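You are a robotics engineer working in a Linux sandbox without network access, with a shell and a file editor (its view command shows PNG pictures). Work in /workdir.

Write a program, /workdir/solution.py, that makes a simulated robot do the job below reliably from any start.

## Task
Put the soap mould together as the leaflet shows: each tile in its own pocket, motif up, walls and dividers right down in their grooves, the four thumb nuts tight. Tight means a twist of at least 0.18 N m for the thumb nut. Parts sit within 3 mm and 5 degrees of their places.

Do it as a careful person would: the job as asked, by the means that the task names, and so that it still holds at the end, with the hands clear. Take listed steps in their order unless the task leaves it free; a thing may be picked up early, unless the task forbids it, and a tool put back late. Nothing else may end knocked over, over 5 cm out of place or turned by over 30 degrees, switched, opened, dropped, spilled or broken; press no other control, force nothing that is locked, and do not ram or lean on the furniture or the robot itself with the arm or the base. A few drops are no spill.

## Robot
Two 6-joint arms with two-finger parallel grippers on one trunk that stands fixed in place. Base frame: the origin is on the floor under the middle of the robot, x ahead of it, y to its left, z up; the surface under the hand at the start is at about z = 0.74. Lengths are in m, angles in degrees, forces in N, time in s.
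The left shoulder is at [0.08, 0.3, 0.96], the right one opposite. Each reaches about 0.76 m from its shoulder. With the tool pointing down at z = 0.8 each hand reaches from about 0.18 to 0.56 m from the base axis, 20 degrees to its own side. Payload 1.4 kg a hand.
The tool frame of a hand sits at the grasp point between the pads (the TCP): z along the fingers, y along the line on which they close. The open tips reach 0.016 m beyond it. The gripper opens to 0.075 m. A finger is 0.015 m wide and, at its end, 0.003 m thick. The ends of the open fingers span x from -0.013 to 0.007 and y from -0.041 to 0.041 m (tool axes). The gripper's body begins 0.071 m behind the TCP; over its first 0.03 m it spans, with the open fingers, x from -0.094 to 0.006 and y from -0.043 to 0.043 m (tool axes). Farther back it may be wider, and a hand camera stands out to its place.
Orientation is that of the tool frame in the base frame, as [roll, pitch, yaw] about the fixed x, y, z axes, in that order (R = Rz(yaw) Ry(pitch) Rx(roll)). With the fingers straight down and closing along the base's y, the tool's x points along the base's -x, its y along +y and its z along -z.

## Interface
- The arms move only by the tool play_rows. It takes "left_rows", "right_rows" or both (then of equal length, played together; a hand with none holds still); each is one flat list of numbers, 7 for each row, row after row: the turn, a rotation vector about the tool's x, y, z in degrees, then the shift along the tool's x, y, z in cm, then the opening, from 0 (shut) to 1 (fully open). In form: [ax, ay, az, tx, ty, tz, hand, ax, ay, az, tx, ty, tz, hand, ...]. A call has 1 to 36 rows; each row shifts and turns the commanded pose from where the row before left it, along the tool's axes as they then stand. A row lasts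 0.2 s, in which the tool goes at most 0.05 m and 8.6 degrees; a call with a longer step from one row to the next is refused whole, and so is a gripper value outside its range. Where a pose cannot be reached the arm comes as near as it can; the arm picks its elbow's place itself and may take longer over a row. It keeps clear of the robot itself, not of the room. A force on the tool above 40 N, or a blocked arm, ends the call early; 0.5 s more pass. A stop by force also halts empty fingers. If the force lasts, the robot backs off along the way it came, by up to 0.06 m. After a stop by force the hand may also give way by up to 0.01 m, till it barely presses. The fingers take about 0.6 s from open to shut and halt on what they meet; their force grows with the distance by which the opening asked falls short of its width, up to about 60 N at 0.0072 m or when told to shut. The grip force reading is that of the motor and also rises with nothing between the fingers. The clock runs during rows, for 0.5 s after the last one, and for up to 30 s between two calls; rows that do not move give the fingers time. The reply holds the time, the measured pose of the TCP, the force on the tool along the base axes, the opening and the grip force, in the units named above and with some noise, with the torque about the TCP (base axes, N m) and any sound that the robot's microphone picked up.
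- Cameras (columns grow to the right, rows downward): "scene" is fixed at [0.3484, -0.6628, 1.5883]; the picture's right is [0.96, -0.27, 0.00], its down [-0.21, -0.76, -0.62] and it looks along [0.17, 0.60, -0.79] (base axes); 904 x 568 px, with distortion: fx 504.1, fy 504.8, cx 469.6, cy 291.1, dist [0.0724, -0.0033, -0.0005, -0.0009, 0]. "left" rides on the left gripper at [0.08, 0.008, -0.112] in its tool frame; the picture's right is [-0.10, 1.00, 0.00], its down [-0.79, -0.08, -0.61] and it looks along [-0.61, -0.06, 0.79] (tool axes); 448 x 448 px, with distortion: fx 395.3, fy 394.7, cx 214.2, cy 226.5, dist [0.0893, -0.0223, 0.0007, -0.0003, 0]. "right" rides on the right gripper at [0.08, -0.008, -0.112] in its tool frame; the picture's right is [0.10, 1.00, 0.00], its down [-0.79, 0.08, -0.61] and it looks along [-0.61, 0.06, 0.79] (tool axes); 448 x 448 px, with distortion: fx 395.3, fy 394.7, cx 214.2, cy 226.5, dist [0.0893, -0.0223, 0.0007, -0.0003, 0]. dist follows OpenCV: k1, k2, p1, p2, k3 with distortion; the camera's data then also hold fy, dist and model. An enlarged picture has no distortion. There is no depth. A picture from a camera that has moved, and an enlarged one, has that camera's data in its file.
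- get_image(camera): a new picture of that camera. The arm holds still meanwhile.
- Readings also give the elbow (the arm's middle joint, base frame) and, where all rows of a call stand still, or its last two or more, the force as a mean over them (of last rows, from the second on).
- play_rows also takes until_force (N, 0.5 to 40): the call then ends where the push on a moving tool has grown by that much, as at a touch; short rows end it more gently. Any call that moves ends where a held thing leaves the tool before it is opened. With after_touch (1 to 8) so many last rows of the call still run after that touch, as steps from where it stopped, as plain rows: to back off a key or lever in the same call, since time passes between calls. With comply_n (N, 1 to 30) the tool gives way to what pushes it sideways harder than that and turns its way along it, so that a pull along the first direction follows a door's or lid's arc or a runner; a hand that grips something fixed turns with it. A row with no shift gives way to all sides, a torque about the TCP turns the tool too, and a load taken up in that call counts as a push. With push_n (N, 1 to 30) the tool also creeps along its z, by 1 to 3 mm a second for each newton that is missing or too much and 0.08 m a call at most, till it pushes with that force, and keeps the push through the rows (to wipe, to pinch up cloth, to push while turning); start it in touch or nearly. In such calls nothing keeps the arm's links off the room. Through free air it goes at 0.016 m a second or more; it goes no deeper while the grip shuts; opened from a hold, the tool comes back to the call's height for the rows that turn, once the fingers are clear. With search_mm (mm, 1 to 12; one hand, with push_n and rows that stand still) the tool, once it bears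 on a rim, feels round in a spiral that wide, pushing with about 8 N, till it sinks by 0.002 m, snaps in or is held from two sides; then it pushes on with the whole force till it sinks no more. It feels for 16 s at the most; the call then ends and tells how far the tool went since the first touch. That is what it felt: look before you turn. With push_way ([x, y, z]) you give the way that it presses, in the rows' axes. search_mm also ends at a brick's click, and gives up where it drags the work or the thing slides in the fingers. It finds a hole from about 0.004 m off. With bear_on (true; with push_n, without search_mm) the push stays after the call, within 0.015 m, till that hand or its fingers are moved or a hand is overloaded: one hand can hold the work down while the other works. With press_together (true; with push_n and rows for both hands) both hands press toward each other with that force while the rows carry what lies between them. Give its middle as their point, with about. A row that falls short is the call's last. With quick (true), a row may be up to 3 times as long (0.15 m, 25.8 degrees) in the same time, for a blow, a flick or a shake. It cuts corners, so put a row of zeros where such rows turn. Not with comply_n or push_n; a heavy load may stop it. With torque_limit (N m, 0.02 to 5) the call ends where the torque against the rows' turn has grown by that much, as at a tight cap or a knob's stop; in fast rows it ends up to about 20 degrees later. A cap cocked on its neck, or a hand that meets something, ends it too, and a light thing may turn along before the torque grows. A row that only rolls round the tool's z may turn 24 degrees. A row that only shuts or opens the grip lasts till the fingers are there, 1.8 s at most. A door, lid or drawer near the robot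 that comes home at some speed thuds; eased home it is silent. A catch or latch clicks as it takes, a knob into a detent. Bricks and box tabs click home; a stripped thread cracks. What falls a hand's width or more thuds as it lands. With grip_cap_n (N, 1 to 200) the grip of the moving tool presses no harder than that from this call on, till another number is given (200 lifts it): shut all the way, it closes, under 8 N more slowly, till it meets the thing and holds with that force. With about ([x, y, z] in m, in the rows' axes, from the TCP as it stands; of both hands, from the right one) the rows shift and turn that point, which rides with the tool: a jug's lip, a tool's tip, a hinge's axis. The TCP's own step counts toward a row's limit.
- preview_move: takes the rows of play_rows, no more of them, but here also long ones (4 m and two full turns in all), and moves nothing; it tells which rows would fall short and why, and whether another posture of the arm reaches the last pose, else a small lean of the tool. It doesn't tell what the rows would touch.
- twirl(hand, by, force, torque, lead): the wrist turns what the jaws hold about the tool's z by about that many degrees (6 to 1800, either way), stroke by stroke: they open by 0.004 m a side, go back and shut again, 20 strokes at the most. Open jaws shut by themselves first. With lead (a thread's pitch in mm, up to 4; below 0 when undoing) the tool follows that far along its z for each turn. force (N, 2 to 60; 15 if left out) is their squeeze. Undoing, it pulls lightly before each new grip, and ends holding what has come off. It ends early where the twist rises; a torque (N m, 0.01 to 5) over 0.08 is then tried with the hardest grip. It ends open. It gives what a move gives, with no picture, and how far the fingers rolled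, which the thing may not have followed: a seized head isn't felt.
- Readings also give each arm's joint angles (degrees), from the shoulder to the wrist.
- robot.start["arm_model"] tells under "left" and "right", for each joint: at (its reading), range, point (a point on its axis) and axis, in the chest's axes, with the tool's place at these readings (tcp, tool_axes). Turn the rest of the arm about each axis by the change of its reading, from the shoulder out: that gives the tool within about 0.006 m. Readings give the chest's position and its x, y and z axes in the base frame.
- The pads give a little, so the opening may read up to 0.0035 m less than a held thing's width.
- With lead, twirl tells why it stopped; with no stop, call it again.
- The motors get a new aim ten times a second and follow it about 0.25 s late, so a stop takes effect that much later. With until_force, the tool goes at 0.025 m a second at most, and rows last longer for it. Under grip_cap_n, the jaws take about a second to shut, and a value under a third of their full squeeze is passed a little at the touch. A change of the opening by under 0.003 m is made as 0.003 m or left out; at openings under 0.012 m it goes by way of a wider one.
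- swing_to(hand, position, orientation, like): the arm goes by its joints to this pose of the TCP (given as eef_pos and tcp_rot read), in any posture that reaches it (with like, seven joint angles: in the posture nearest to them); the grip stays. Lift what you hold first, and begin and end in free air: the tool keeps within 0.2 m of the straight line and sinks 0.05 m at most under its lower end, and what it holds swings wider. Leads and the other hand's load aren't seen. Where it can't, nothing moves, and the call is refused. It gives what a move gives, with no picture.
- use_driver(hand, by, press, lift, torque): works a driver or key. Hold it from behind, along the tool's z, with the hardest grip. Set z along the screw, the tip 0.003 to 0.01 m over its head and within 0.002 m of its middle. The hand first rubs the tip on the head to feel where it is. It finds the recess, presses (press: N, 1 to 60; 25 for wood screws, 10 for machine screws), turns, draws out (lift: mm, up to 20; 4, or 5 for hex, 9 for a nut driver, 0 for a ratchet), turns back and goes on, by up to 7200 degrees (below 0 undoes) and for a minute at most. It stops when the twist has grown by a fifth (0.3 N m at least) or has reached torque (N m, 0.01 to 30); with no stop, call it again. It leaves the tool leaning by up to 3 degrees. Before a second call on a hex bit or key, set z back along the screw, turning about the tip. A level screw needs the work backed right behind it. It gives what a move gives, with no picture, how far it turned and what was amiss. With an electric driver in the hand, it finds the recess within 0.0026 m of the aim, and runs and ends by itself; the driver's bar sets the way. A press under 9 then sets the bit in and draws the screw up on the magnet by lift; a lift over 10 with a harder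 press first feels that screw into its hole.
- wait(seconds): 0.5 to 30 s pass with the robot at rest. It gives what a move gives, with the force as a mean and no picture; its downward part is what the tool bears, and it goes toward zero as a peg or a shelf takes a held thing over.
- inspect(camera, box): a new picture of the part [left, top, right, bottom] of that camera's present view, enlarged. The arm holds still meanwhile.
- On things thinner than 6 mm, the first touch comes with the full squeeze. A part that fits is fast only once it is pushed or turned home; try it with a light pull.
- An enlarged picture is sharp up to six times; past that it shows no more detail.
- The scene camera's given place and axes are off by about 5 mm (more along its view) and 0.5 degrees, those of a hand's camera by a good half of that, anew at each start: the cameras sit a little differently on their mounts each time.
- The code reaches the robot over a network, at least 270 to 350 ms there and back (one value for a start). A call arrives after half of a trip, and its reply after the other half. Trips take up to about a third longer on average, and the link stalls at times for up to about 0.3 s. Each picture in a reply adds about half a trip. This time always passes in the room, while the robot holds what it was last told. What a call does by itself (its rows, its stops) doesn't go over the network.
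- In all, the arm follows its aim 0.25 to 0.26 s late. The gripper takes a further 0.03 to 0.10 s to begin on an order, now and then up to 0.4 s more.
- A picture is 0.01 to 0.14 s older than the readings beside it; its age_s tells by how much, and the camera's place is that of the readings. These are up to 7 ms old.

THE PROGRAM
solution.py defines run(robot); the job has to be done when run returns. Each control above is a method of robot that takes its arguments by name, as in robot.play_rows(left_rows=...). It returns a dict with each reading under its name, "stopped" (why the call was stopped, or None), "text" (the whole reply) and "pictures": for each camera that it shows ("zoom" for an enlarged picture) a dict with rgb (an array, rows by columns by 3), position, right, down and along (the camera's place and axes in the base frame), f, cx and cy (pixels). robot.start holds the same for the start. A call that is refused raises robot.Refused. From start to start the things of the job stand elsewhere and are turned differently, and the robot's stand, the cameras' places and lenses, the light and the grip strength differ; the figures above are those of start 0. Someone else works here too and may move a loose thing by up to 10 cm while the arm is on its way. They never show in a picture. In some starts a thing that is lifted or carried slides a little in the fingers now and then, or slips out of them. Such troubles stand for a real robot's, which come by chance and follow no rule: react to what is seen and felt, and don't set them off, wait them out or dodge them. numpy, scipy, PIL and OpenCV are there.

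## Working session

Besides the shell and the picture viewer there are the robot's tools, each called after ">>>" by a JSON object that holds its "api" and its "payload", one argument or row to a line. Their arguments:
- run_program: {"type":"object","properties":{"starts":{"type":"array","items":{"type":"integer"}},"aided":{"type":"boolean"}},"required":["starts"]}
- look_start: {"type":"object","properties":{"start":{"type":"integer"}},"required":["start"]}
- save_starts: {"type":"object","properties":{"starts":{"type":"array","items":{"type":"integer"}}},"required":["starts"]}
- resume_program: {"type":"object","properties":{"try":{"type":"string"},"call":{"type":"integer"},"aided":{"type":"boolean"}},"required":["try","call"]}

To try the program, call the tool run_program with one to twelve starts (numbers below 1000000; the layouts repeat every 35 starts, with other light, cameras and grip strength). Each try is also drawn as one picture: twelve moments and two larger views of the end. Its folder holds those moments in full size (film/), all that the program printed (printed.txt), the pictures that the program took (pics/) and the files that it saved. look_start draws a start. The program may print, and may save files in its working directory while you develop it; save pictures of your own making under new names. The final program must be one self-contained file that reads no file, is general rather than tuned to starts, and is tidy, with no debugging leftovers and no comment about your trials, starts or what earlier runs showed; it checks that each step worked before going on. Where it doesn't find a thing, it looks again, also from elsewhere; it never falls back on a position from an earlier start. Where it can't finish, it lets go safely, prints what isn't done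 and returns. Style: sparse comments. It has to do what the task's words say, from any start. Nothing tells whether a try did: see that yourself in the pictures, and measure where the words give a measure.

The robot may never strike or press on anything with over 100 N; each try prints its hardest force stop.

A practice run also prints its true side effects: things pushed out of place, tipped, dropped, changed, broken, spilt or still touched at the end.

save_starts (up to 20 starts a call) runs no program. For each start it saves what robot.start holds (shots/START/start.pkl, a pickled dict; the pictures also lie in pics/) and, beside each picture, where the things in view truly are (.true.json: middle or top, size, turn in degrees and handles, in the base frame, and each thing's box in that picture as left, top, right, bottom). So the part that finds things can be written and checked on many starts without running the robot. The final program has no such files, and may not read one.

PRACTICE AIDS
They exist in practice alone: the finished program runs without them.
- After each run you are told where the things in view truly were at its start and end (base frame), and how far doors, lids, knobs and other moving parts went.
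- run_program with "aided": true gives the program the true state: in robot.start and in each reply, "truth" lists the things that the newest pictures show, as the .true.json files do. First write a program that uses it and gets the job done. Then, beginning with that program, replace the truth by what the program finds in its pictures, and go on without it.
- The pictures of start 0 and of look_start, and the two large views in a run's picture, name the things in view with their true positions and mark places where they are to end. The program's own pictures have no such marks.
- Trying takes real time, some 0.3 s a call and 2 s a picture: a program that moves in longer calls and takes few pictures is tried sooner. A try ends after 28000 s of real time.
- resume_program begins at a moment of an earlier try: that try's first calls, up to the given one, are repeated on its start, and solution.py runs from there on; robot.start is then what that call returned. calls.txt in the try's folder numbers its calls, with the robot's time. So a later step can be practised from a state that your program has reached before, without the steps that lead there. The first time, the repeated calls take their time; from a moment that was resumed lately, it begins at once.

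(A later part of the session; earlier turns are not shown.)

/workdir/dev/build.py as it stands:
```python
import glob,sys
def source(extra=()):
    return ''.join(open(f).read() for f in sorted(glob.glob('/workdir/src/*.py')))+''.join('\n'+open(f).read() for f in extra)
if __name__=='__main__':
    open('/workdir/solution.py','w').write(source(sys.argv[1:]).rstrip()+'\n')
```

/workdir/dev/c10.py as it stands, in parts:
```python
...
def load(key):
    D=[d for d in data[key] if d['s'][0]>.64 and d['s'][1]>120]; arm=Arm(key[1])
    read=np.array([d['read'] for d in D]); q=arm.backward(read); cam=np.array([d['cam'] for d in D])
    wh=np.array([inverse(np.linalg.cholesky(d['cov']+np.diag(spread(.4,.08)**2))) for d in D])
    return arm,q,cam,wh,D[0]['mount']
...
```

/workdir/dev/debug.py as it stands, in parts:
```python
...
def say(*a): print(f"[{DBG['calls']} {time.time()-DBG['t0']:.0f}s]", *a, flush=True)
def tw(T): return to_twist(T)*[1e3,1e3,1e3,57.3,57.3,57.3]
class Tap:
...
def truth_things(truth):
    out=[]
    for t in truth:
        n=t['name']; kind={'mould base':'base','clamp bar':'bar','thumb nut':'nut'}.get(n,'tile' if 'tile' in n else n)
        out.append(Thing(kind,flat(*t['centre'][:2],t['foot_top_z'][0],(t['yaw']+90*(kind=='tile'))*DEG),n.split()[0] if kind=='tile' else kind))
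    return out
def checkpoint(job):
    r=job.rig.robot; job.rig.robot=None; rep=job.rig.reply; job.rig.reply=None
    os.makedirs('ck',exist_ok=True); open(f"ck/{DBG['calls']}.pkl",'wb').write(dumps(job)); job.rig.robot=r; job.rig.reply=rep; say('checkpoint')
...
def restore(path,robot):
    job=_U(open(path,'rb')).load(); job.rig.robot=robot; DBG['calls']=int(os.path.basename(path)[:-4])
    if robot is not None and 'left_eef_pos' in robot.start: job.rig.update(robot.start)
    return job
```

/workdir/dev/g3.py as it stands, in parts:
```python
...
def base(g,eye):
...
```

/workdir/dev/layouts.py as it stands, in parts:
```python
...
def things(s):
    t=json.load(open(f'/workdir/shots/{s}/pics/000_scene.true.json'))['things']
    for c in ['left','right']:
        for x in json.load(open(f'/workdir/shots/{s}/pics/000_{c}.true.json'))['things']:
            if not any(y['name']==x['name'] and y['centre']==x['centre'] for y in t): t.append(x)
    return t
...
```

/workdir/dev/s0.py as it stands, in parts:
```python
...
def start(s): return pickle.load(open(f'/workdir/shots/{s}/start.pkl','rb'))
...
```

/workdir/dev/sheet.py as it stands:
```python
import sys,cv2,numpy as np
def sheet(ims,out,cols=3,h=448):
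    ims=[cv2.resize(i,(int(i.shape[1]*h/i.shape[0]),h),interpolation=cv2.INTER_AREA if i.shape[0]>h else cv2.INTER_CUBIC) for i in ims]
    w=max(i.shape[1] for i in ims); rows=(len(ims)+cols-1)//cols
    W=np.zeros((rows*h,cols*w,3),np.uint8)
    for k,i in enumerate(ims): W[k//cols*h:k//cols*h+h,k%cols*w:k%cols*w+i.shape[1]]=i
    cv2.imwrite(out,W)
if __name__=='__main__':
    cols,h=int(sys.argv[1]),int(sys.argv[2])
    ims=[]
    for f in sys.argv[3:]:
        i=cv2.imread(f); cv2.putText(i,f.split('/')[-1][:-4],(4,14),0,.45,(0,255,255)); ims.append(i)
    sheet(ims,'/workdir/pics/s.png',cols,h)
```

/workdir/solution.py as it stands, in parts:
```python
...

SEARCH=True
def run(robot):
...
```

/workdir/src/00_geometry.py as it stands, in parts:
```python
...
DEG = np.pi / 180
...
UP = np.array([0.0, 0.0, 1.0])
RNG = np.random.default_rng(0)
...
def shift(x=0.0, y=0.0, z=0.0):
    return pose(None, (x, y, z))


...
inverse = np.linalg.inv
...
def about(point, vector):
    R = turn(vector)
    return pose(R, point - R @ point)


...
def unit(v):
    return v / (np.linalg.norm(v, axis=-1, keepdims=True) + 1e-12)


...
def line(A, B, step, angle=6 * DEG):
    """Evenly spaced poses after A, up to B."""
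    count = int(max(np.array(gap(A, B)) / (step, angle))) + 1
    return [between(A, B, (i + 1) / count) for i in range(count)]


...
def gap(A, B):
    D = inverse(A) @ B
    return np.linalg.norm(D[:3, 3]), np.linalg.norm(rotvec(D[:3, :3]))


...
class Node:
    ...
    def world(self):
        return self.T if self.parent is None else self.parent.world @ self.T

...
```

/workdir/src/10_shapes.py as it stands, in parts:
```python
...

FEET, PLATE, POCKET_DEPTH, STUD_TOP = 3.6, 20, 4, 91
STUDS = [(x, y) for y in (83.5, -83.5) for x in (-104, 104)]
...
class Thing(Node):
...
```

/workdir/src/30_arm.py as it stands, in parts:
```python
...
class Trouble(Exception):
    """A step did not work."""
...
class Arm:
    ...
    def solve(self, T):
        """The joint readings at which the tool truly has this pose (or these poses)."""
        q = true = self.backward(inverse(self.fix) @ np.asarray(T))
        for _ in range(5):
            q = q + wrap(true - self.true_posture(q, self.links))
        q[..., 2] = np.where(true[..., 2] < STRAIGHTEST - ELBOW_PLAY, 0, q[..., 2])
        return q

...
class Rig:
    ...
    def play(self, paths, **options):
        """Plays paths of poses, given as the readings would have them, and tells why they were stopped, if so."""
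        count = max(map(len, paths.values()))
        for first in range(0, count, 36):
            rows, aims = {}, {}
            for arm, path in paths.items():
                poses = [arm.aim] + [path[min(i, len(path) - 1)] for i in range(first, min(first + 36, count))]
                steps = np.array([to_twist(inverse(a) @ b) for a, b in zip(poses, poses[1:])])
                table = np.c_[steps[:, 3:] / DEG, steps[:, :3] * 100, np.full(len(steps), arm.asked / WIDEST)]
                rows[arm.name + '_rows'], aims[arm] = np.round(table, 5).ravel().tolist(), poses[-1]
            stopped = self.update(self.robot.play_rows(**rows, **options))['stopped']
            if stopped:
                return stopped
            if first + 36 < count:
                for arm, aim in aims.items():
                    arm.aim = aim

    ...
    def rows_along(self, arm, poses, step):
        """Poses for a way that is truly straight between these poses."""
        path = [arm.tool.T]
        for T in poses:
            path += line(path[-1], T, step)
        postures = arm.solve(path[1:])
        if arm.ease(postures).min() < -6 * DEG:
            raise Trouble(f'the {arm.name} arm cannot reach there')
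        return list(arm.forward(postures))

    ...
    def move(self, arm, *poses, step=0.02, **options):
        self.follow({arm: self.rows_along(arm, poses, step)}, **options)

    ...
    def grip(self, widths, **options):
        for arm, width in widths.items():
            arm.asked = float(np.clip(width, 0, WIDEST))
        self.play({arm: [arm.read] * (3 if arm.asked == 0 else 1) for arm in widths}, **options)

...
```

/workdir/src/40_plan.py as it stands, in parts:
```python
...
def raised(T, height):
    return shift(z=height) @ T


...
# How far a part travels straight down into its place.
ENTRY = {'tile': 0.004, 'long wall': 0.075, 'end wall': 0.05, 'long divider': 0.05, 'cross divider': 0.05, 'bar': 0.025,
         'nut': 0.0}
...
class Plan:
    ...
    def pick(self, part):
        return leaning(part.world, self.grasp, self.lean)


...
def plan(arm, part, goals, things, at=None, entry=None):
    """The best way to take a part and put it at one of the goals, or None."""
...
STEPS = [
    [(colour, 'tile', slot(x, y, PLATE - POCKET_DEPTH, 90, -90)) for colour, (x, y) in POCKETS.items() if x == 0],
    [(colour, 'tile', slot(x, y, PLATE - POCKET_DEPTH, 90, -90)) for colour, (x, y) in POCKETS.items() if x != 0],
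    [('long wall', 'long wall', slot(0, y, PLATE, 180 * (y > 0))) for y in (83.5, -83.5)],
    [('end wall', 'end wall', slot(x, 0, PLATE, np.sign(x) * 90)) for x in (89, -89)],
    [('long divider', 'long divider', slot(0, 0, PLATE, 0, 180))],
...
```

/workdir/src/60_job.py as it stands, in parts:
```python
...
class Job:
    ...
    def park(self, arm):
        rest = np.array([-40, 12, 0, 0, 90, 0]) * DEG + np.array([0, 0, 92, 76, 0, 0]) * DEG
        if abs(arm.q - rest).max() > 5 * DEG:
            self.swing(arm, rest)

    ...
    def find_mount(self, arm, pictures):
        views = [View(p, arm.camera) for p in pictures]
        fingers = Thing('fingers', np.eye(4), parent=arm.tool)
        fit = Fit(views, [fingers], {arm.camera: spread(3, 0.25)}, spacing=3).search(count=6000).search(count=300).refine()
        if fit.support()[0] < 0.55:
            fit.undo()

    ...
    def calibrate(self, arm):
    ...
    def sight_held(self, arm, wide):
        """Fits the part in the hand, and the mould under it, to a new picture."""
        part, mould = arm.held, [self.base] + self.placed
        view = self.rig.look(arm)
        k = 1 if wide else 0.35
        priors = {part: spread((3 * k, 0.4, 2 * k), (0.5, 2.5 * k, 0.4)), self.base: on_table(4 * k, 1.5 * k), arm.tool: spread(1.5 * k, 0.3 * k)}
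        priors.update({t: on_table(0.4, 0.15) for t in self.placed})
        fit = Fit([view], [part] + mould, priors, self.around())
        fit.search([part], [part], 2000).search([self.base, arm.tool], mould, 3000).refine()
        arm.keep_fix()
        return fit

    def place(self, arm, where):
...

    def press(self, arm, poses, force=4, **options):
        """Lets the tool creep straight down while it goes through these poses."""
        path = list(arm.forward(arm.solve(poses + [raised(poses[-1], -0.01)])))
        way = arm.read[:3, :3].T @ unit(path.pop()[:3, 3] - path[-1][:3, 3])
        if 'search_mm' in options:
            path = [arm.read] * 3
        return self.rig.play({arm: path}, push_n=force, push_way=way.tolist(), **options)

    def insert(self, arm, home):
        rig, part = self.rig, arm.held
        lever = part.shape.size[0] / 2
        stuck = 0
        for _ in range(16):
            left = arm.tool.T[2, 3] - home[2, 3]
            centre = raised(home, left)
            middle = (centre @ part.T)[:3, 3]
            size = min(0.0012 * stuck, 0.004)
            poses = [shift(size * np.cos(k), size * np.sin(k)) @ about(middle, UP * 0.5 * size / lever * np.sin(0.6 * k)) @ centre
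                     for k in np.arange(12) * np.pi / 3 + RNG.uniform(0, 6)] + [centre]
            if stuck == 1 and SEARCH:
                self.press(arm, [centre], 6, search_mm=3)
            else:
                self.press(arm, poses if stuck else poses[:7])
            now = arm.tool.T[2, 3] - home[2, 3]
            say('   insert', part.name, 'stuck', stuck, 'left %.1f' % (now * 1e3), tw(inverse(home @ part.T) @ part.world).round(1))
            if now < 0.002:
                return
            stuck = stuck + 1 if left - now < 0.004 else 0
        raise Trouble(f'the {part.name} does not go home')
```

```bash
cd /workdir && for s in 7 24; do echo == $s; grep -E "PLAN|insert|CHECK|TROUBLE|STOPPED play_rows stopped in row [0-9]+ .*left the|no plan" runs/016_start$s/printed.txt | cut -c1-150 | awk '!/stuck [3-9]/' ; done; grep -E "CHECK|insert|TROU" runs/016_start0/printed.txt | cut -c1-140
```

```text
== 7
[27 38s] PLAN yellow cost 0.1 grasp [ 0.6  -0.   23.01] tilt -5 open 0.068 0.0s
[42 56s]    insert yellow stuck 0 left -1.4 [ 0.6 -0.8 -1.4 -0.2  0.   0. ]
[45 58s]   CHECK yellow 0.95/184 [-0.7  0.3 -1.5  0.  -0.  -0.2] sd [0.1 0.1 0.2 0.3 0.1 0.1]
[45 58s] PLAN orange cost 0.2 grasp [-1.95  0.   23.39] tilt 10 open 0.068 0.0s
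[47 62s] TROUBLE the orange is not where it was
[49 63s] PLAN pink cost 1.2 grasp [-0.6   0.   23.01] tilt 5 open 0.068 0.1s
[66 80s]    insert pink stuck 0 left -2.0 [-0.2 -0.3 -1.9  0.1 -0.2 -0.1]
[69 83s]   CHECK pink 0.96/186 [ 0.6 -0.5 -1.5  0.2 -0.  -0. ] sd [0.1 0.1 0.2 0.3 0.1 0.1]
[69 83s] PLAN teal cost 1.3 grasp [ 0.6  -0.   23.01] tilt -5 open 0.068 0.1s
[88 103s]    insert teal stuck 0 left -2.2 [-0.2 -0.  -2.2  0.2 -0.2 -0. ]
[91 106s]   CHECK teal 0.95/188 [-0.7  0.4 -1.9  0.4 -0.  -0.2] sd [0.1 0.1 0.2 0.3 0.1 0.1]
[91 106s] no plan purple
[91 106s] no plan blue
[91 106s] PLAN long wall cost 0.0 grasp [-0.6   0.   45.01] tilt 5 open 0.036000000000000004 0.0s
[109 137s]    insert long wall stuck 0 left 72.8 [-0.6 -0.7 72.8 -0.2  0.1 -0.2]
[110 142s]    insert long wall stuck 0 left 70.7 [-0.8 -0.8 70.7 -0.2 -0.1 -0.1]
[111 168s]    insert long wall stuck 1 left 3.2 [-0.7 -2.4  3.2 -0.1  4.9 -0.1]
[112 172s]    insert long wall stuck 0 left -0.2 [-0.1 -0.1 -0.2  0.3  0.5  0.3]
[115 175s]   CHECK long wall 0.82/338 [ 2.1 -2.5 -2.3 -2.6 -1.1 -0.1] sd [0.3 0.1 0.3 0.2 0.1 0.1]
[115 175s] PLAN long wall cost 3.5 grasp [ 8.28 -0.   45.43] tilt -35 open 0.036000000000000004 0.0s
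[133 205s]    insert long wall stuck 0 left 70.9 [-0.3  1.3 70.9  0.1  0.  -0.1]
[134 210s]    insert long wall stuck 0 left 70.3 [-0.1 -0.1 70.3  0.   0.  -0. ]
[135 226s]    insert long wall stuck 1 left -0.9 [-3.6  2.3 -0.8  0.8  0.4 -0. ]
[138 229s]   CHECK long wall 0.77/161 [ 2.7 -0.3  1.3  0.3 -0.4 -0.1] sd [0.3 0.9 0.2 1.  0.1 0.1]
[138 229s] PLAN end wall cost 0.0 grasp [ 0.6  -0.   47.01] tilt -5 open 0.03 0.0s
[156 256s]    insert end wall stuck 0 left 42.7 [ 0.2 -0.3 42.7  0.1  0.1  0.1]
[157 261s]    insert end wall stuck 0 left 41.9 [ 1.   0.5 41.9 -0.  -0.  -0. ]
[158 271s]    insert end wall stuck 1 left 34.5 [-1.3  1.2 34.5  0.5  0.1  0. ]
[159 276s]    insert end wall stuck 0 left 34.2 [-1.2  1.  34.2  0.3  0.3  0. ]
[160 286s]    insert end wall stuck 1 left 27.3 [-4.4  1.7 27.3  0.   2.1 -0.2]
[161 291s]    insert end wall stuck 0 left 24.1 [ 0.1  0.8 24.1 -0.   0.1 -0. ]
[162 300s]    insert end wall stuck 1 left 17.2 [-1.1  1.6 17.2  0.3 -0.   0. ]
[163 305s]    insert end wall stuck 0 left 16.9 [-0.6  1.  17.   0.5  0.1  0. ]
[164 348s]    insert end wall stuck 1 left 17.3 [-2.4 -1.7 17.4  0.4  0.7 -0.3]
[165 357s]    insert end wall stuck 2 left 17.7 [-2.6 -0.4 17.7 -0.2  0.4  0.6]
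[171 412s] TROUBLE the end wall does not go home
== 24
[27 38s] no plan yellow
[27 38s] PLAN orange cost 0.1 grasp [-0.6   0.   23.01] tilt 5 open 0.068 0.0s
[44 57s]    insert orange stuck 0 left -1.5 [-0.   0.3 -1.5  0.2  0.  -0. ]
[47 59s]   CHECK orange 0.94/178 [ 0.1 -0.3 -1.7  0.2 -0.1 -0.4] sd [0.1 0.1 0.2 0.3 0.1 0.1]
[47 59s] PLAN pink cost 1.2 grasp [-12.6    0.    23.79] tilt 20 open 0.068 0.0s
[64 79s]    insert pink stuck 0 left -2.5 [ 0.4 -0.5 -2.4  0.  -0.3 -0. ]
[67 81s]   CHECK pink 0.95/157 [ 0.1  0.5 -1.8 -0.1 -0.2 -0.1] sd [0.2 0.1 0.2 0.2 0.1 0.1]
[67 81s] PLAN teal cost 1.1 grasp [12.6  -0.   23.79] tilt -20 open 0.068 0.1s
[82 97s]    insert teal stuck 0 left -2.5 [-1.4 -1.1 -2.5 -0.1  0.1 -0.1]
[85 99s]   CHECK teal 0.94/159 [-0.5  0.2 -1.7 -0.2 -0.2 -0.3] sd [0.2 0.1 0.2 0.2 0.1 0.1]
[85 99s] PLAN purple cost 5.7 grasp [13.9   0.   22.88] tilt 5 open 0.068 0.1s
[105 121s]    insert purple stuck 0 left -2.8 [-1.2 -0.9 -2.8 -0.1  0.3 -0. ]
[108 124s]   CHECK purple 0.91/169 [-0.6  0.6 -0.5  0.4  0.3 -0.5] sd [0.1 0.1 0.3 0.4 0.2 0.1]
[108 124s] PLAN blue cost 2.8 grasp [ 2.1   0.   22.88] tilt -5 open 0.068 0.1s
[123 142s]    insert blue stuck 0 left -1.9 [ 0.2  0.7 -1.9  0.1 -0.2  0.1]
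[126 145s]   CHECK blue 0.92/187 [ 0.1  0.3 -1.5 -0.  -0.5  0.1] sd [0.1 0.1 0.2 0.4 0.2 0.1]
[126 145s] PLAN long wall cost 0.6 grasp [ 3.29 -0.   45.65] tilt -15 open 0.036000000000000004 0.1s
[145 181s]    insert long wall stuck 0 left 68.7 [-1.   0.1 68.7 -0.1  0.4 -0. ]
[146 185s]    insert long wall stuck 0 left 68.1 [-0.4 -0.3 68.1 -0.1  0.4  0.1]
[147 218s]    insert long wall stuck 1 left 66.8 [-1.9  0.  66.9 -0.3  1.3 -0.6]
[148 225s]    insert long wall stuck 2 left 67.7 [ 0.2  0.2 67.7 -0.2 -0.4  0.2]
[153 256s]    insert long wall stuck 0 left 40.4 [-1.8  0.2 40.4  0.   0.4  0. ]
[154 261s]    insert long wall stuck 0 left 28.8 [-1.5 -0.  28.8 -0.1  0.6  0.1]
[155 266s]    insert long wall stuck 0 left 20.8 [-1.   0.7 20.8  0.2  0.4 -0. ]
[156 271s]    insert long wall stuck 0 left 10.7 [-0.5  0.7 10.8  0.2  0.3 -0. ]
[157 276s]    insert long wall stuck 0 left 5.7 [-0.6  0.7  5.8  0.3  0.2  0.1]
[158 281s]    insert long wall stuck 0 left -1.2 [-0.3  0.3 -1.2 -0.1  0.2  0.1]
[161 284s]   CHECK long wall 0.85/163 [ 1.2  0.2  0.9  0.1 -0.4 -0.5] sd [0.5 0.1 0.4 0.2 0.1 0.1]
[161 284s] PLAN long wall cost 6.7 grasp [-18.6    0.    45.79] tilt 20 open 0.036000000000000004 0.1s
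[178 320s]    insert long wall stuck 0 left 66.4 [ 0.1  0.6 66.4  0.  -0.1  0.1]
[179 325s]    insert long wall stuck 0 left 54.9 [ 0.4 -0.3 54.9 -0.2  0.2 -0.1]
[180 329s]    insert long wall stuck 0 left 43.8 [ 0.2 -0.2 43.8  0.  -0.1 -0.1]
[181 333s]    insert long wall stuck 0 left 31.3 [-0.3 -0.1 31.3 -0.1  0.  -0.1]
[182 337s]    insert long wall stuck 0 left 19.8 [-0.4 -0.1 19.8 -0.1  0.  -0.1]
[183 340s]    insert long wall stuck 0 left 8.0 [ 1.  -0.4  8.   0.1  0.  -0.1]
[184 344s]    insert long wall stuck 0 left 0.1 [-1.   0.4  0.1  0.   0.   0.2]
[187 347s]   CHECK long wall 0.85/174 [-2.9  0.   2.8 -0.   0.9 -0. ] sd [0.4 0.2 0.4 0.2 0.1 0.1]
[187 347s] PLAN end wall cost 0.6 grasp [-3.29  0.   47.65] tilt 15 open 0.03 0.0s
[206 386s]    insert end wall stuck 0 left 41.1 [-0.1  0.2 41.1  0.2  0.1 -0.1]
[207 393s]    insert end wall stuck 0 left 25.8 [-0.5  0.4 25.8 -0.   0.1 -0. ]
[208 402s]    insert end wall stuck 0 left 15.2 [-0.   0.6 15.1  0.2  0.1 -0.2]
[209 410s]    insert end wall stuck 0 left 6.8 [ 0.1  0.1  6.8  0.  -0.3 -0.1]
[210 417s]    insert end wall stuck 0 left 6.7 [ 0.1 -0.   6.7 -0.  -0.3 -0.1]
[211 463s]    insert end wall stuck 1 left 1.4 [ 4.5  1.1  1.6 -0.2 -1.9 -0. ]
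[214 472s]   CHECK end wall 0.97/146 [-0.2  1.1  1.3  1.1 -0.6  0.1] sd [1.3 0.5 0.3 0.6 0.4 0.1]
[214 472s] PLAN end wall cost 0.0 grasp [ 0.6  -0.   47.01] tilt -5 open 0.03 0.0s
[232 499s]    insert end wall stuck 0 left 42.9 [ 0.1  0.1 42.9  0.2  0.2 -0.1]
[233 504s]    insert end wall stuck 0 left 32.5 [ 0.4  1.3 32.5  0.  -0.  -0. ]
[234 509s]    insert end wall stuck 0 left 21.0 [-0.  -0.6 21.   0.  -0.   0.3]
[235 516s]    insert end wall stuck 0 left 9.1 [ 0.  -0.2  9.1 -0.1 -0.1  0.2]
[236 524s]    insert end wall stuck 0 left 0.4 [ 1.  -0.6  0.4 -0.1 -0.1  0.1]
[239 529s]   CHECK end wall 0.89/160 [-3.  -0.6 -3.9 -0.5  1.5 -0.3] sd [0.5 1.1 0.5 1.2 0.3 0.1]
[239 529s] PLAN long divider cost 0.0 grasp [ 0.6  -0.   49.01] tilt -5 open 0.023 0.0s
[257 554s]    insert long divider stuck 0 left 43.3 [-0.   0.  43.3 -0.3 -0.1 -0.1]
[258 560s]    insert long divider stuck 0 left 42.9 [ 0.9 -0.3 42.9 -0.3 -0.2  0. ]
[259 603s]    insert long divider stuck 1 left 37.0 [ 5.1 -2.2 36.8  0.2 -3.5  0.5]
[260 608s]    insert long divider stuck 0 left 38.6 [ 3.3 -1.8 38.5 -0.8 -0.8  0.3]
[261 622s]    insert long divider stuck 1 left 34.0 [ 3.6 -1.1 33.9 -0.6 -2.5 -0.1]
[262 628s]    insert long divider stuck 0 left 35.9 [ 2.8 -1.2 35.8 -0.6 -0.6  0.1]
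[263 666s]    insert long divider stuck 1 left 26.8 [ 2.3 -0.9 26.7 -1.4 -1.8 -0.3]
[264 674s]    insert long divider stuck 0 left 27.9 [ 1.8 -1.  27.8 -0.7 -0.5 -0.1]
[265 692s]    insert long divider stuck 1 left 22.4 [ 0.  -1.1 22.3 -0.7 -0.1  0.1]
[266 698s]    insert long divider stuck 0 left 21.6 [ 0.3 -1.2 21.6 -0.2  0.   0.2]
[267 753s]    insert long divider stuck 1 left 21.2 [ 0.3 -0.9 21.3 -0.1  0.9  0.6]
[268 763s]    insert long divider stuck 2 left 22.2 [-1.1  0.  22.2 -0.1  0.4 -0.4]
[272 801s] TROUBLE the long divider does not go home
[45 60s]    insert yellow stuck 0 left -3.1 [-0.2  0.3 -3.  -0.1  0.2 -0. ]
[48 63s]   CHECK yellow 0.97/171 [-0.1 -0.1 -1.8  0.   0.1 -0.1] sd [0.1 0.1 0.1 0.2 0.1 0.1]
[67 84s]    insert orange stuck 0 left -2.6 [-0.4  0.2 -2.6 -0.   0.1 -0. ]
[70 87s]   CHECK orange 0.94/180 [ 0.8 -0.  -2.2 -0.2 -0.3 -0.4] sd [0.1 0.1 0.2 0.3 0.2 0.1]
[87 105s]    insert pink stuck 0 left -3.6 [-0.7 -0.9 -3.6 -0.3 -0.  -0. ]
[90 108s]   CHECK pink 0.97/156 [ 0.2  0.4 -1.7 -0.1 -0.2 -0.2] sd [0.2 0.1 0.2 0.2 0.1 0.1]
[110 133s]    insert teal stuck 0 left -2.4 [ 1.3 -0.7 -2.4 -0.1 -0.3 -0.2]
[113 136s]   CHECK teal 0.96/168 [ 0.5  0.3 -1.7  0.   0.1 -0.3] sd [0.2 0.1 0.1 0.2 0.1 0.1]
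[129 157s]    insert purple stuck 0 left -1.7 [ 0.1 -0.1 -1.7  0.3 -0.3  0.1]
[132 159s]   CHECK purple 0.88/175 [ 0.8  0.1 -1.4 -0.4 -0.6  0.1] sd [0.2 0.1 0.2 0.2 0.1 0.1]
[151 183s]    insert blue stuck 0 left 1.7 [-0.8 -0.3  1.7 -0.2  0.1  0.1]
[154 186s]   CHECK blue 0.96/184 [-2.7  0.2  1.1 -0.7  3.9 -0. ] sd [0.1 0.1 0.2 0.3 0.2 0.1]
    self.insert(arm, tool_at(0))
  File "solution.py", line 1160, in insert
```

```bash
cd /workdir && ls runs/016_start7/film runs/016_start7/fits | tr '\n' ' '; python dev/sheet.py 4 448 runs/016_start7/fits/{0115_check,0138_check,0151_sight_held,0154_sight_held}.jpg 2>&1 | tail -1; ls runs/016_start24/fits | tail -8
```

```text
runs/016_start7/film: 00_0s.png 01_23s.png 02_50s.png 03_72s.png 04_89s.png 05_106s.png 06_135s.png 07_162s.png 08_195s.png 09_229s.png 10_292s.png 11_334s.png  runs/016_start7/fits: 0000_find_mount.jpg 0003_calibrate.jpg 0005_calibrate.jpg 0007_calibrate.jpg 0009_calibrate.jpg 0011_calibrate.jpg 0013_calibrate.jpg 0016_calibrate.jpg 0018_calibrate.jpg 0020_calibrate.jpg 0022_calibrate.jpg 0024_calibrate.jpg 0026_calibrate.jpg 0029_sight.jpg 0035_sight_held.jpg 0037_sight_held.jpg 0045_check.jpg 0047_sight.jpg 0051_sight.jpg 0058_sight_held.jpg 0061_sight_held.jpg 0069_check.jpg 0071_sight.jpg 0073_sight.jpg 0081_sight_held.jpg 0083_sight_held.jpg 0091_check.jpg 0094_sight.jpg 0096_sight.jpg 0102_sight_held.jpg 0104_sight_held.jpg 0115_check.jpg 0117_sight.jpg 0119_sight.jpg 0125_sight_held.jpg 0128_sight_held.jpg 0138_check.jpg 0140_sight.jpg 0142_sight.jpg 0148_sight_held.jpg 0151_sight_held.jpg AttributeError: 'NoneType' object has no attribute 'shape'
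0214_check.jpg
0216_sight.jpg
0224_sight_held.jpg
0227_sight_held.jpg
0239_check.jpg
0241_sight.jpg
0249_sight_held.jpg
0252_sight_held.jpg
```

```bash
cd /workdir && python dev/sheet.py 4 448 runs/016_start7/fits/{0104_sight_held,0115_check,0138_check,0151_sight_held}.jpg runs/016_start24/fits/{0227_sight_held,0239_check,0252_sight_held}.jpg runs/016_start7/fits/0047_sight.jpg
```

```text
(no output)
```

View /workdir/pics/s.png

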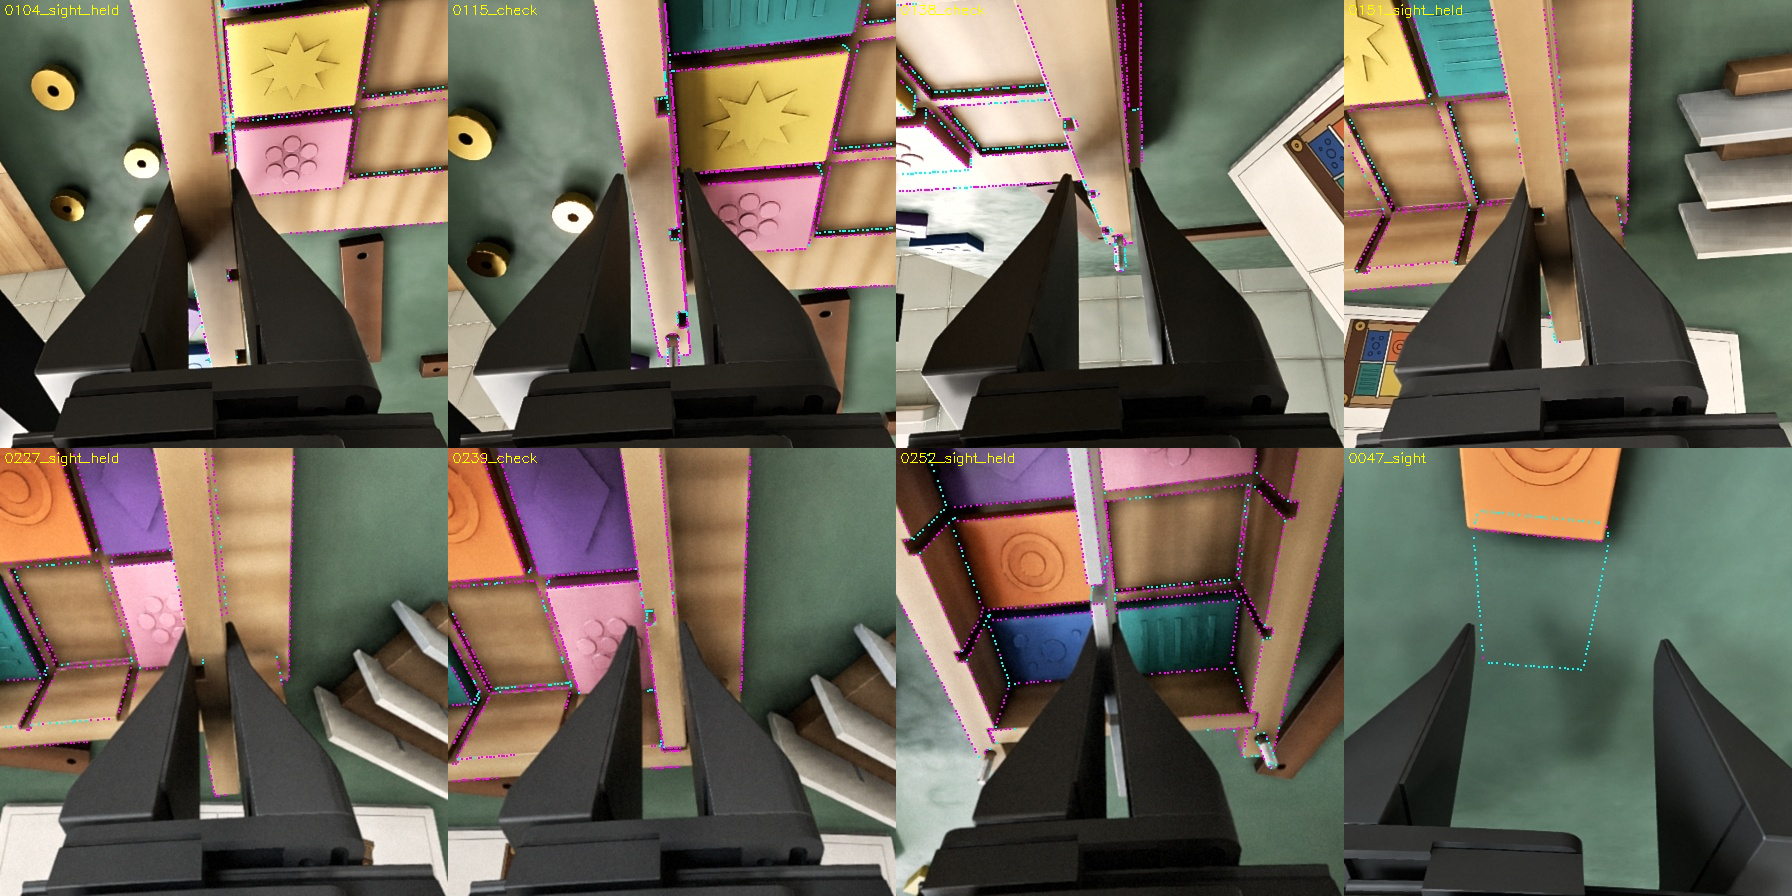

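```bash
cd /workdir && python - <<'EOF'
import glob,json,cv2,pickle,numpy as np
for f in sorted(glob.glob('runs/*/pics/*zoom*.json'))[:60:6]:
    if 'true' in f: continue
    j=json.load(open(f)); print(f,cv2.imread(f[:-5]+'.png').shape,{k:v for k,v in j.items() if k in('f','cx','cy','box')})
for s in range(35):
    p=pickle.load(open(f'shots/{s}/start.pkl','rb'))['pictures']['scene']; print(s,np.round(p['position'],2),round(p['f']),p['rgb'].shape[:2],end=' | ' if s%3<2 else '\n')
EOF
grep -n "Refused\|play left" runs/016_start0/printed.txt | tail -3; tail -3 runs/016_start0/calls.txt | cut -c1-200
```

```text
runs/004_start1/pics/001_zoom.json (571, 904, 3) {'f': 1164.0, 'cx': 879.5, 'cy': 553.4}
runs/004_start1/pics/008_zoom.json (448, 448, 3) {'f': 1789.0, 'cx': 511.5, 'cy': 679.8}
runs/005_start0/pics/098_zoom.json (571, 904, 3) {'f': 2901.8, 'cx': 763.7, 'cy': 890.7}
runs/006_start0/pics/015_zoom.json (448, 448, 3) {'f': 1993.1, 'cx': 227.4, 'cy': 670.1}
runs/006_start0/pics/028_zoom.json (448, 448, 3) {'f': 1993.1, 'cx': 227.4, 'cy': 670.1}
runs/006_start0/pics/044_zoom.json (448, 448, 3) {'f': 796.6, 'cx': 224.2, 'cy': 398.5}
runs/006_start0/pics/057_zoom.json (571, 904, 3) {'f': 2901.8, 'cx': 763.7, 'cy': 890.7}
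runs/007_start0/pics/061_zoom.json (448, 448, 3) {'f': 404.7, 'cx': 214.5, 'cy': 226.5}
runs/007_start0/pics/075_zoom.json (448, 448, 3) {'f': 404.7, 'cx': 214.5, 'cy': 226.5}
runs/007_start0/pics/144_zoom.json (448, 448, 3) {'f': 404.7, 'cx': 214.5, 'cy': 226.5}
0 [ 0.35 -0.66  1.59] 504 (568, 904) | 1 [0.15 0.39 1.7 ] 599 (568, 904) | 2 [ 0.22 -0.66  1.58] 515 (568, 904)
3 [ 0.29 -0.6   1.74] 552 (568, 904) | 4 [0.14 0.74 1.51] 668 (568, 904) | 5 [-0.04 -0.82  1.44] 679 (568, 904)
6 [-0.13 -0.88  1.44] 655 (568, 904) | 7 [0.05 0.17 2.23] 762 (568, 904) | 8 [ 0.09 -0.8   1.65] 581 (568, 904)
9 [ 0.08 -0.8   1.58] 605 (568, 904) | 10 [0.14 0.18 1.91] 544 (568, 904) | 11 [0.42 0.83 1.52] 654 (568, 904)
12 [0.07 0.67 1.44] 607 (568, 904) | 13 [0.24 0.67 1.7 ] 733 (568, 904) | 14 [-0.02  0.67  2.01] 762 (568, 904)
15 [0.35 0.8  1.4 ] 585 (568, 904) | 16 [ 0.06 -0.8   1.6 ] 570 (568, 904) | 17 [0.37 0.66 1.64] 565 (568, 904)
18 [ 0.03 -0.63  2.03] 762 (568, 904) | 19 [0.02 0.83 1.22] 672 (568, 904) | 20 [-0.11  1.36  1.76] 762 (568, 904)
21 [0.33 0.82 1.49] 634 (568, 904) | 22 [-0.42  0.86  2.19] 762 (568, 904) | 23 [-0.28  0.63  1.87] 762 (568, 904)
24 [0.19 0.8  1.43] 684 (568, 904) | 25 [0.2  0.57 1.68] 762 (568, 904) | 26 [0.34 0.83 1.46] 618 (568, 904)
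27 [ 0.28 -0.08  1.89] 560 (568, 904) | 28 [0.05 1.13 1.61] 762 (568, 904) | 29 [0.28 0.65 1.64] 713 (568, 904)
30 [0.09 0.77 1.42] 721 (568, 904) | 31 [-0.52  0.75  2.06] 762 (568, 904) | 32 [0.04 1.13 1.69] 762 (568, 904)
33 [-0.46  1.04  2.02] 762 (568, 904) | 34 [0.11 0.73 1.51] 588 (568, 904) | 108:    raise Refused(got["refused"])
109:Refused: row 1 steps farther than a row can; nothing moved
170 264.2 s play_rows
171 265.2 s play_rows
172 266.2 s play_rows
```

```bash
cd /workdir && python - <<'EOF'
p='src/10_shapes.py'; s=open(p).read()
s=s.replace("FEET, PLATE, POCKET_DEPTH, STUD_TOP = 3.6, 20, 4, 91","FEET, PLATE, POCKET_DEPTH, STUD_TOP = 3.6, 20, 5.4, 91")
open(p,'w').write(s)
p='src/40_plan.py'; s=open(p).read()
s=s.replace("ENTRY = {'tile': 0.004,","ENTRY = {'tile': 0.0054,").replace("'long wall': 0.075","'long wall': 0.071").replace("'bar': 0.025","'bar': 0.021")
open(p,'w').write(s)
p='src/30_arm.py'; s=open(p).read()
s=s.replace("""        count = max(map(len, paths.values()))
""","""        paths = {arm: line(arm.aim, path[0], 0.04, 8 * DEG) + list(path[1:]) for arm, path in paths.items()}
        count = max(map(len, paths.values()))
""")
open(p,'w').write(s)
p='src/60_job.py'; s=open(p).read()
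a=s.index("    def press(")
s=s[:a]+'''    def press(self, arm, poses, force=4, **options):
        """Lets the tool creep straight down while it goes through these poses."""
        path = self.rig.reachable(arm, poses + [raised(poses[-1], -0.01)])
        way = arm.read[:3, :3].T @ unit(path.pop()[:3, 3] - path[-1][:3, 3])
        if 'search_mm' in options:
            path = [arm.read] * 3
        return self.rig.play({arm: path}, push_n=force, push_way=way.tolist(), **options)

    def insert(self, arm, home):
        rig, part = self.rig, arm.held
        lever, entry = part.shape.size[0] / 2, ENTRY[part.kind]
        stuck = 0
        for _ in range(14):
            left = arm.tool.T[2, 3] - home[2, 3]
            guided = left < entry - 0.0045
            centre = raised(home, left)
            middle = (centre @ part.T)[:3, 3]
            size = min(0.0012 * stuck, 0.002 if guided else 0.004)
            poses = [shift(size * np.cos(k), size * np.sin(k)) @ about(middle, UP * 0.5 * size / lever * np.sin(0.6 * k)) @ centre
                     for k in np.arange(12) * np.pi / 3 + RNG.uniform(0, 6)] + [centre]
            self.press(arm, poses if stuck else poses[:8], FORCE if guided else 4)
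            now = arm.tool.T[2, 3] - home[2, 3]
            say('   insert', part.name, 'guided' * guided, 'stuck', stuck, 'left %.1f' % (now * 1e3), tw(inverse(home @ part.T) @ part.world).round(1))
            if now < 0.0015 and (guided or part.kind == 'tile'):
                return
            stuck = stuck + 1 if left - now < 0.004 else 0
        raise Trouble(f'the {part.name} does not go home')
'''
open(p,'w').write(s)
p='src/30_arm.py'; s=open(p).read()
s=s.replace("""        postures = arm.solve(path[1:])
        if arm.ease""","""        return self.reachable(arm, path[1:])

    def reachable(self, arm, poses):
        \"\"\"True poses as the readings would have them.\"\"\"
        postures = arm.solve(poses)
        if arm.ease""")
open(p,'w').write(s)
p='dev/debug.py'; s=open(p).read()
s=s.replace("SEARCH=True","")
s+='''
def resume(robot):
    import glob
    t=robot.start['t'] if 't' in robot.start else float(robot.start['text'].split('t: ')[1].split()[0])
    if t==0: return None
    best=[]
    for f in glob.glob('/workdir/runs/*/ck/*.pkl'):
        n=int(os.path.basename(f)[:-4]); c=os.path.dirname(f)+'/../calls.txt'
        if not os.path.exists(c): continue
        for l in open(c):
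            w=l.split()
            if w and w[0]==str(n) and abs(float(w[1])-t)<0.06: best.append(f)
    f=sorted(best)[-1]; job=restore(f,robot); say('resumed',f); return job
'''
open(p,'w').write(s)
EOF
cat > dev/t1.py <<'EOF'
FORCE=14
def run(robot):
    robot=Tap(robot); job=resume(robot)
    if not job:
        job=Job(robot); rig=job.rig
        job.things=truth_things(robot.start['truth']); job.base=job.things[0]
        D=[t for t in job.things if 'divider' in t.kind]; T=D[0].T.copy(); T[:3,3]=np.mean([d.T[:3,3] for d in D],0)-(0,0,.006); job.things.append(Thing('rack',T))
        for arm in rig.arms:
            job.find_mount(arm,[robot.start['pictures'][arm.name]])
        for arm in rig.arms: job.calibrate(arm)
        job.park(rig.right)
        checkpoint(job)
    rig=job.rig
    for step in STEPS[2*any('wall' in p.kind for p in job.placed):7]:
        for name,kind,slots in step:
            if any(gap(p.T,s)[0]<.006 and p.kind==kind for p in job.placed for s in slots): continue
            arm=rig.right if kind in('tile','bar') else rig.left
            t0=time.time()
            ways=[(plan(arm,p,[job.base.world@s for s in slots],job.things),p) for p in job.things if p.name==name and p not in job.placed]
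            ways=[w for w in ways if w[0]]
            if not ways: say('no plan',name); continue
            way,part=min(ways,key=lambda w:w[0].cost)
            say('PLAN',name,'cost %.1f'%way.cost,'grasp',way.grasp[:3,3]*1e3,'tilt %.0f'%(np.arcsin(way.grasp[0,2])/DEG),'open',way.opening,'%.1fs'%(time.time()-t0))
            where=inverse(job.base.world)@way.goal
            try: job.pick(way,part); job.place(arm,where); checkpoint(job)
            except Trouble as e:
                say('TROUBLE',e)
                if arm.held: print('\n'*1500); return
                rig.grip({arm:way.opening}); rig.move(arm,raised(arm.tool.T,.03))
    job.park(rig.left); job.park(rig.right); checkpoint(job); print('\n'*1500)
EOF
python dev/build.py dev/debug.py dev/t1.py; head -3 runs/016_start7/calls.txt; sed -n 138,140p runs/016_start7/calls.txt
```

```text
1 3.4 s play_rows
2 8.5 s play_rows
3 8.8 s get_image
138 239.1 s get_image
139 246.2 s play_rows
140 246.6 s get_image
```

>>> {"api": "resume_program", "payload": {
  "try": "016_start7",
  "call": 138,
  "aided": true
}}

```text
start 7: the program crashed; ended at 271 s after 19 calls; force stops 0; side effects: sm end1 is still touched; picture: runs/017_start7/film.png
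truly, at the start (base frame, m): mould base middle [0.427, -0.029, 0.786], turned 86.0 degrees; pink motif tile middle [0.367, -0.356, 0.747], turned -97.0 degrees; yellow motif tile middle [0.283, -0.449, 0.747], turned 12.0 degrees; teal motif tile middle [0.362, -0.235, 0.747], turned 142.0 degrees; purple motif tile middle [0.256, -0.26, 0.747], turned 57.0 degrees; orange motif tile middle [0.365, -0.543, 0.747], turned -110.0 degrees; blue motif tile middle [0.266, -0.356, 0.747], turned -93.0 degrees; long wall middle [0.248, 0.221, 0.765], turned -91.0 degrees; end wall middle [0.347, 0.213, 0.765], turned 96.0 degrees; cross divider middle [0.501, 0.212, 0.771], turned -93.0 degrees; clamp bar middle [0.45, -0.286, 0.745], turned -85.0 degrees; long wall middle [0.29, 0.22, 0.765], turned 92.0 degrees; end wall middle [0.404, 0.215, 0.765], turned -100.0 degrees; cross divider middle [0.541, 0.21, 0.771], turned -93.0 degrees; clamp bar middle [0.62, -0.4, 0.745], turned 5.0 degrees; long divider middle [0.461, 0.214, 0.771], turned -93.0 degrees
truly, at the end (base frame, m): mould base middle [0.427, -0.029, 0.786], turned 86.0 degrees; pink motif tile middle [0.385, -0.084, 0.762], turned -94.0 degrees; yellow motif tile middle [0.389, -0.026, 0.762], turned 87.0 degrees; teal motif tile middle [0.392, 0.03, 0.762], turned 86.0 degrees; purple motif tile middle [0.256, -0.26, 0.747], turned 57.0 degrees; orange motif tile middle [0.3, -0.536, 0.747], turned -110.0 degrees; blue motif tile middle [0.266, -0.356, 0.747], turned -93.0 degrees; long wall middle [0.343, -0.023, 0.785], turned -94.0 degrees; end wall middle [0.347, 0.213, 0.765], turned 96.0 degrees; cross divider middle [0.501, 0.212, 0.771], turned -93.0 degrees; clamp bar middle [0.45, -0.286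, 0.745], turned -85.0 degrees; long wall middle [0.509, -0.034, 0.785], turned 86.0 degrees; end wall middle [0.427, 0.062, 0.832], turned 176.0 degrees; cross divider middle [0.541, 0.21, 0.771], turned -93.0 degrees; clamp bar middle [0.62, -0.4, 0.745], turned 5.0 degrees; long divider middle [0.461, 0.214, 0.771], turned -93.0 degrees
[138 224s] resumed /workdir/runs/016_start7/ck/138.pkl
[138 224s] PLAN end wall cost 0.0 grasp [ 0.6  -0.   47.01] tilt -5 open 0.03 0.0s
[140 229s]  fit sight 0.85/543 end wall 0.85/141 [2.5 0.8 0.  0.  0.  0.3]|cross divider 0.80/37 [-0.1  2.3  0.   0.   0.  -0.5]|end wall 0.93/149 [ 0.3 -0.1  0.   0.   0.   0.6] [ 0.8  1.2 -1.8 -0.2  0.4 -0. ]
[142 231s]  fit sight 0.86/505 end wall 0.89/146 [1.2 0.9 0.  0.  0.  0.1]|cross divider 0.98/22 [3.  0.  0.  0.  0.  0.2]|end wall 0.90/124 [-0.5 -0.4  0.   0.   0.   0. ] [-0.3 -0.5 -1.1 -0.1  0.3 -0. ]
[149 246s]  fit sight_held 0.87/400 end wall 0.87/90 [-1.5  0.  -2.2 -0.9  0.9  0.2]|base 0.84/163 [-0.8  0.3  0.   0.   0.  -0. ] [ 0.   0.1  0.6  0.1 -0.3 -0. ]
[152 250s]  fit sight_held 0.86/406 end wall 0.81/90 [-0.2  0.  -0.  -0.2 -0.  -0.2]|base 0.86/169 [-0.1 -0.3  0.   0.   0.   0.1] [ 0.1  0.   0.5 -0.   0.   0. ]
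[157 259s]   play left 8 pos [431.74  61.09 850.79] off [ -1.17  -0.05 -10.51] [-0.1  0.3 -0.1] F [3.6, -1.1, 6.2] w 11.5
Traceback (most recent call last):
  File "solution.py", line 1278, in run
    try: job.pick(way,part); job.place(arm,where); checkpoint(job)
                             ~~~~~~~~~^^^^^^^^^^^
  File "solution.py", line 1124, in place
    self.insert(arm, tool_at(0))
    ~~~~~~~~~~~^^^^^^^^^^^^^^^^^
  File "solution.py", line 1165, in insert
    say('   insert', part.name, 'guided' * guided, 'stuck', stuck, 'left %.1f' % (now * 1e3), tw(inverse(home @ part.T) @ part.world).round(1))
                                ~~~~~~~~~^~~~~~~~
TypeError: can't multiply sequence by non-int of type 'numpy.bool'
```

```bash
cd /workdir && sed -i "s/'guided' \* guided/'guided' * int(guided)/" src/60_job.py && sed -i "s/spread((3 \* k, 0.4, 2 \* k), (0.5, 2.5 \* k, 0.4))/spread((3 * k, 0.3, 1.5 * k), (0.15, 2 * k, 0.3))/" src/60_job.py && python dev/build.py dev/debug.py dev/t1.py
```

```text
(no output)
```

>>> {"api": "resume_program", "payload": {
  "try": "016_start7",
  "call": 138,
  "aided": true
}}

```text
start 7: the program ran to its end; ended at 308 s after 27 calls; force stops 0; side effects: sm end1 is still touched; picture: runs/018_start7/film.png
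truly, at the start (base frame, m): mould base middle [0.427, -0.029, 0.786], turned 86.0 degrees; pink motif tile middle [0.367, -0.356, 0.747], turned -97.0 degrees; yellow motif tile middle [0.283, -0.449, 0.747], turned 12.0 degrees; teal motif tile middle [0.362, -0.235, 0.747], turned 142.0 degrees; purple motif tile middle [0.256, -0.26, 0.747], turned 57.0 degrees; orange motif tile middle [0.365, -0.543, 0.747], turned -110.0 degrees; blue motif tile middle [0.266, -0.356, 0.747], turned -93.0 degrees; long wall middle [0.248, 0.221, 0.765], turned -91.0 degrees; end wall middle [0.347, 0.213, 0.765], turned 96.0 degrees; cross divider middle [0.501, 0.212, 0.771], turned -93.0 degrees; clamp bar middle [0.45, -0.286, 0.745], turned -85.0 degrees; long wall middle [0.29, 0.22, 0.765], turned 92.0 degrees; end wall middle [0.404, 0.215, 0.765], turned -100.0 degrees; cross divider middle [0.541, 0.21, 0.771], turned -93.0 degrees; clamp bar middle [0.62, -0.4, 0.745], turned 5.0 degrees; long divider middle [0.461, 0.214, 0.771], turned -93.0 degrees
truly, at the end (base frame, m): mould base middle [0.426, -0.029, 0.786], turned 86.0 degrees; pink motif tile middle [0.385, -0.084, 0.762], turned -94.0 degrees; yellow motif tile middle [0.388, -0.026, 0.762], turned 87.0 degrees; teal motif tile middle [0.392, 0.03, 0.762], turned 86.0 degrees; purple motif tile middle [0.256, -0.26, 0.747], turned 57.0 degrees; orange motif tile middle [0.3, -0.536, 0.747], turned -110.0 degrees; blue motif tile middle [0.266, -0.356, 0.747], turned -93.0 degrees; long wall middle [0.343, -0.023, 0.785], turned -93.0 degrees; end wall middle [0.347, 0.213, 0.765], turned 96.0 degrees; cross divider middle [0.501, 0.212, 0.771], turned -93.0 degrees; clamp bar middle [0.45, -0.286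, 0.745], turned -85.0 degrees; long wall middle [0.51, -0.033, 0.785], turned 86.0 degrees; end wall middle [0.429, 0.061, 0.809], turned 176.0 degrees; cross divider middle [0.541, 0.21, 0.771], turned -93.0 degrees; clamp bar middle [0.62, -0.4, 0.745], turned 5.0 degrees; long divider middle [0.461, 0.214, 0.771], turned -93.0 degrees
.3 -0. ] F [5.6, -1.3, 16.8] w 11.5
[161 102s]    insert end wall guided stuck 6 left 14.5 [-0.4  0.7 14.5  0.1  0.3 -0. ]
[162 110s]   play left 13 pos [434.78  60.42 823.12] off [0.17 0.35 0.25] [-0.3 -0.   0.2] F [-0.8, 0.7, 13.6] w 11.5
[162 110s]    insert end wall guided stuck 7 left 14.8 [-0.2 -0.1 14.8  0.3  0.1  0.2]
[163 119s]   play left 13 pos [434.49  60.13 823.14] off [-0.13  0.04  0.04] [-0.1  0.   0.1] F [1.5, 1.5, 12.2] w 11.5
[163 119s]    insert end wall guided stuck 8 left 14.8 [ 0.2  0.1 14.8  0.1 -0.   0.1]
[164 127s]   play left 13 pos [434.64  59.53 822.89] off [-0.03 -0.56 -0.29] [ 0.2  0.3 -0.1] F [5.3, 0.0, 15.0] w 11.5
[164 127s]    insert end wall guided stuck 9 left 14.5 [ 0.2  0.4 14.5 -0.2 -0.3 -0.1]
[165 135s]   play left 13 pos [434.59  59.84 822.54] off [-0.03 -0.25 -0.34] [-0.  -0.2 -0. ] F [0.2, 1.8, 11.6] w 11.5
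[165 135s]    insert end wall guided stuck 10 left 14.2 [-0.1  0.3 14.2  0.   0.2 -0. ]
[165 135s] TROUBLE the end wall does not go home
```

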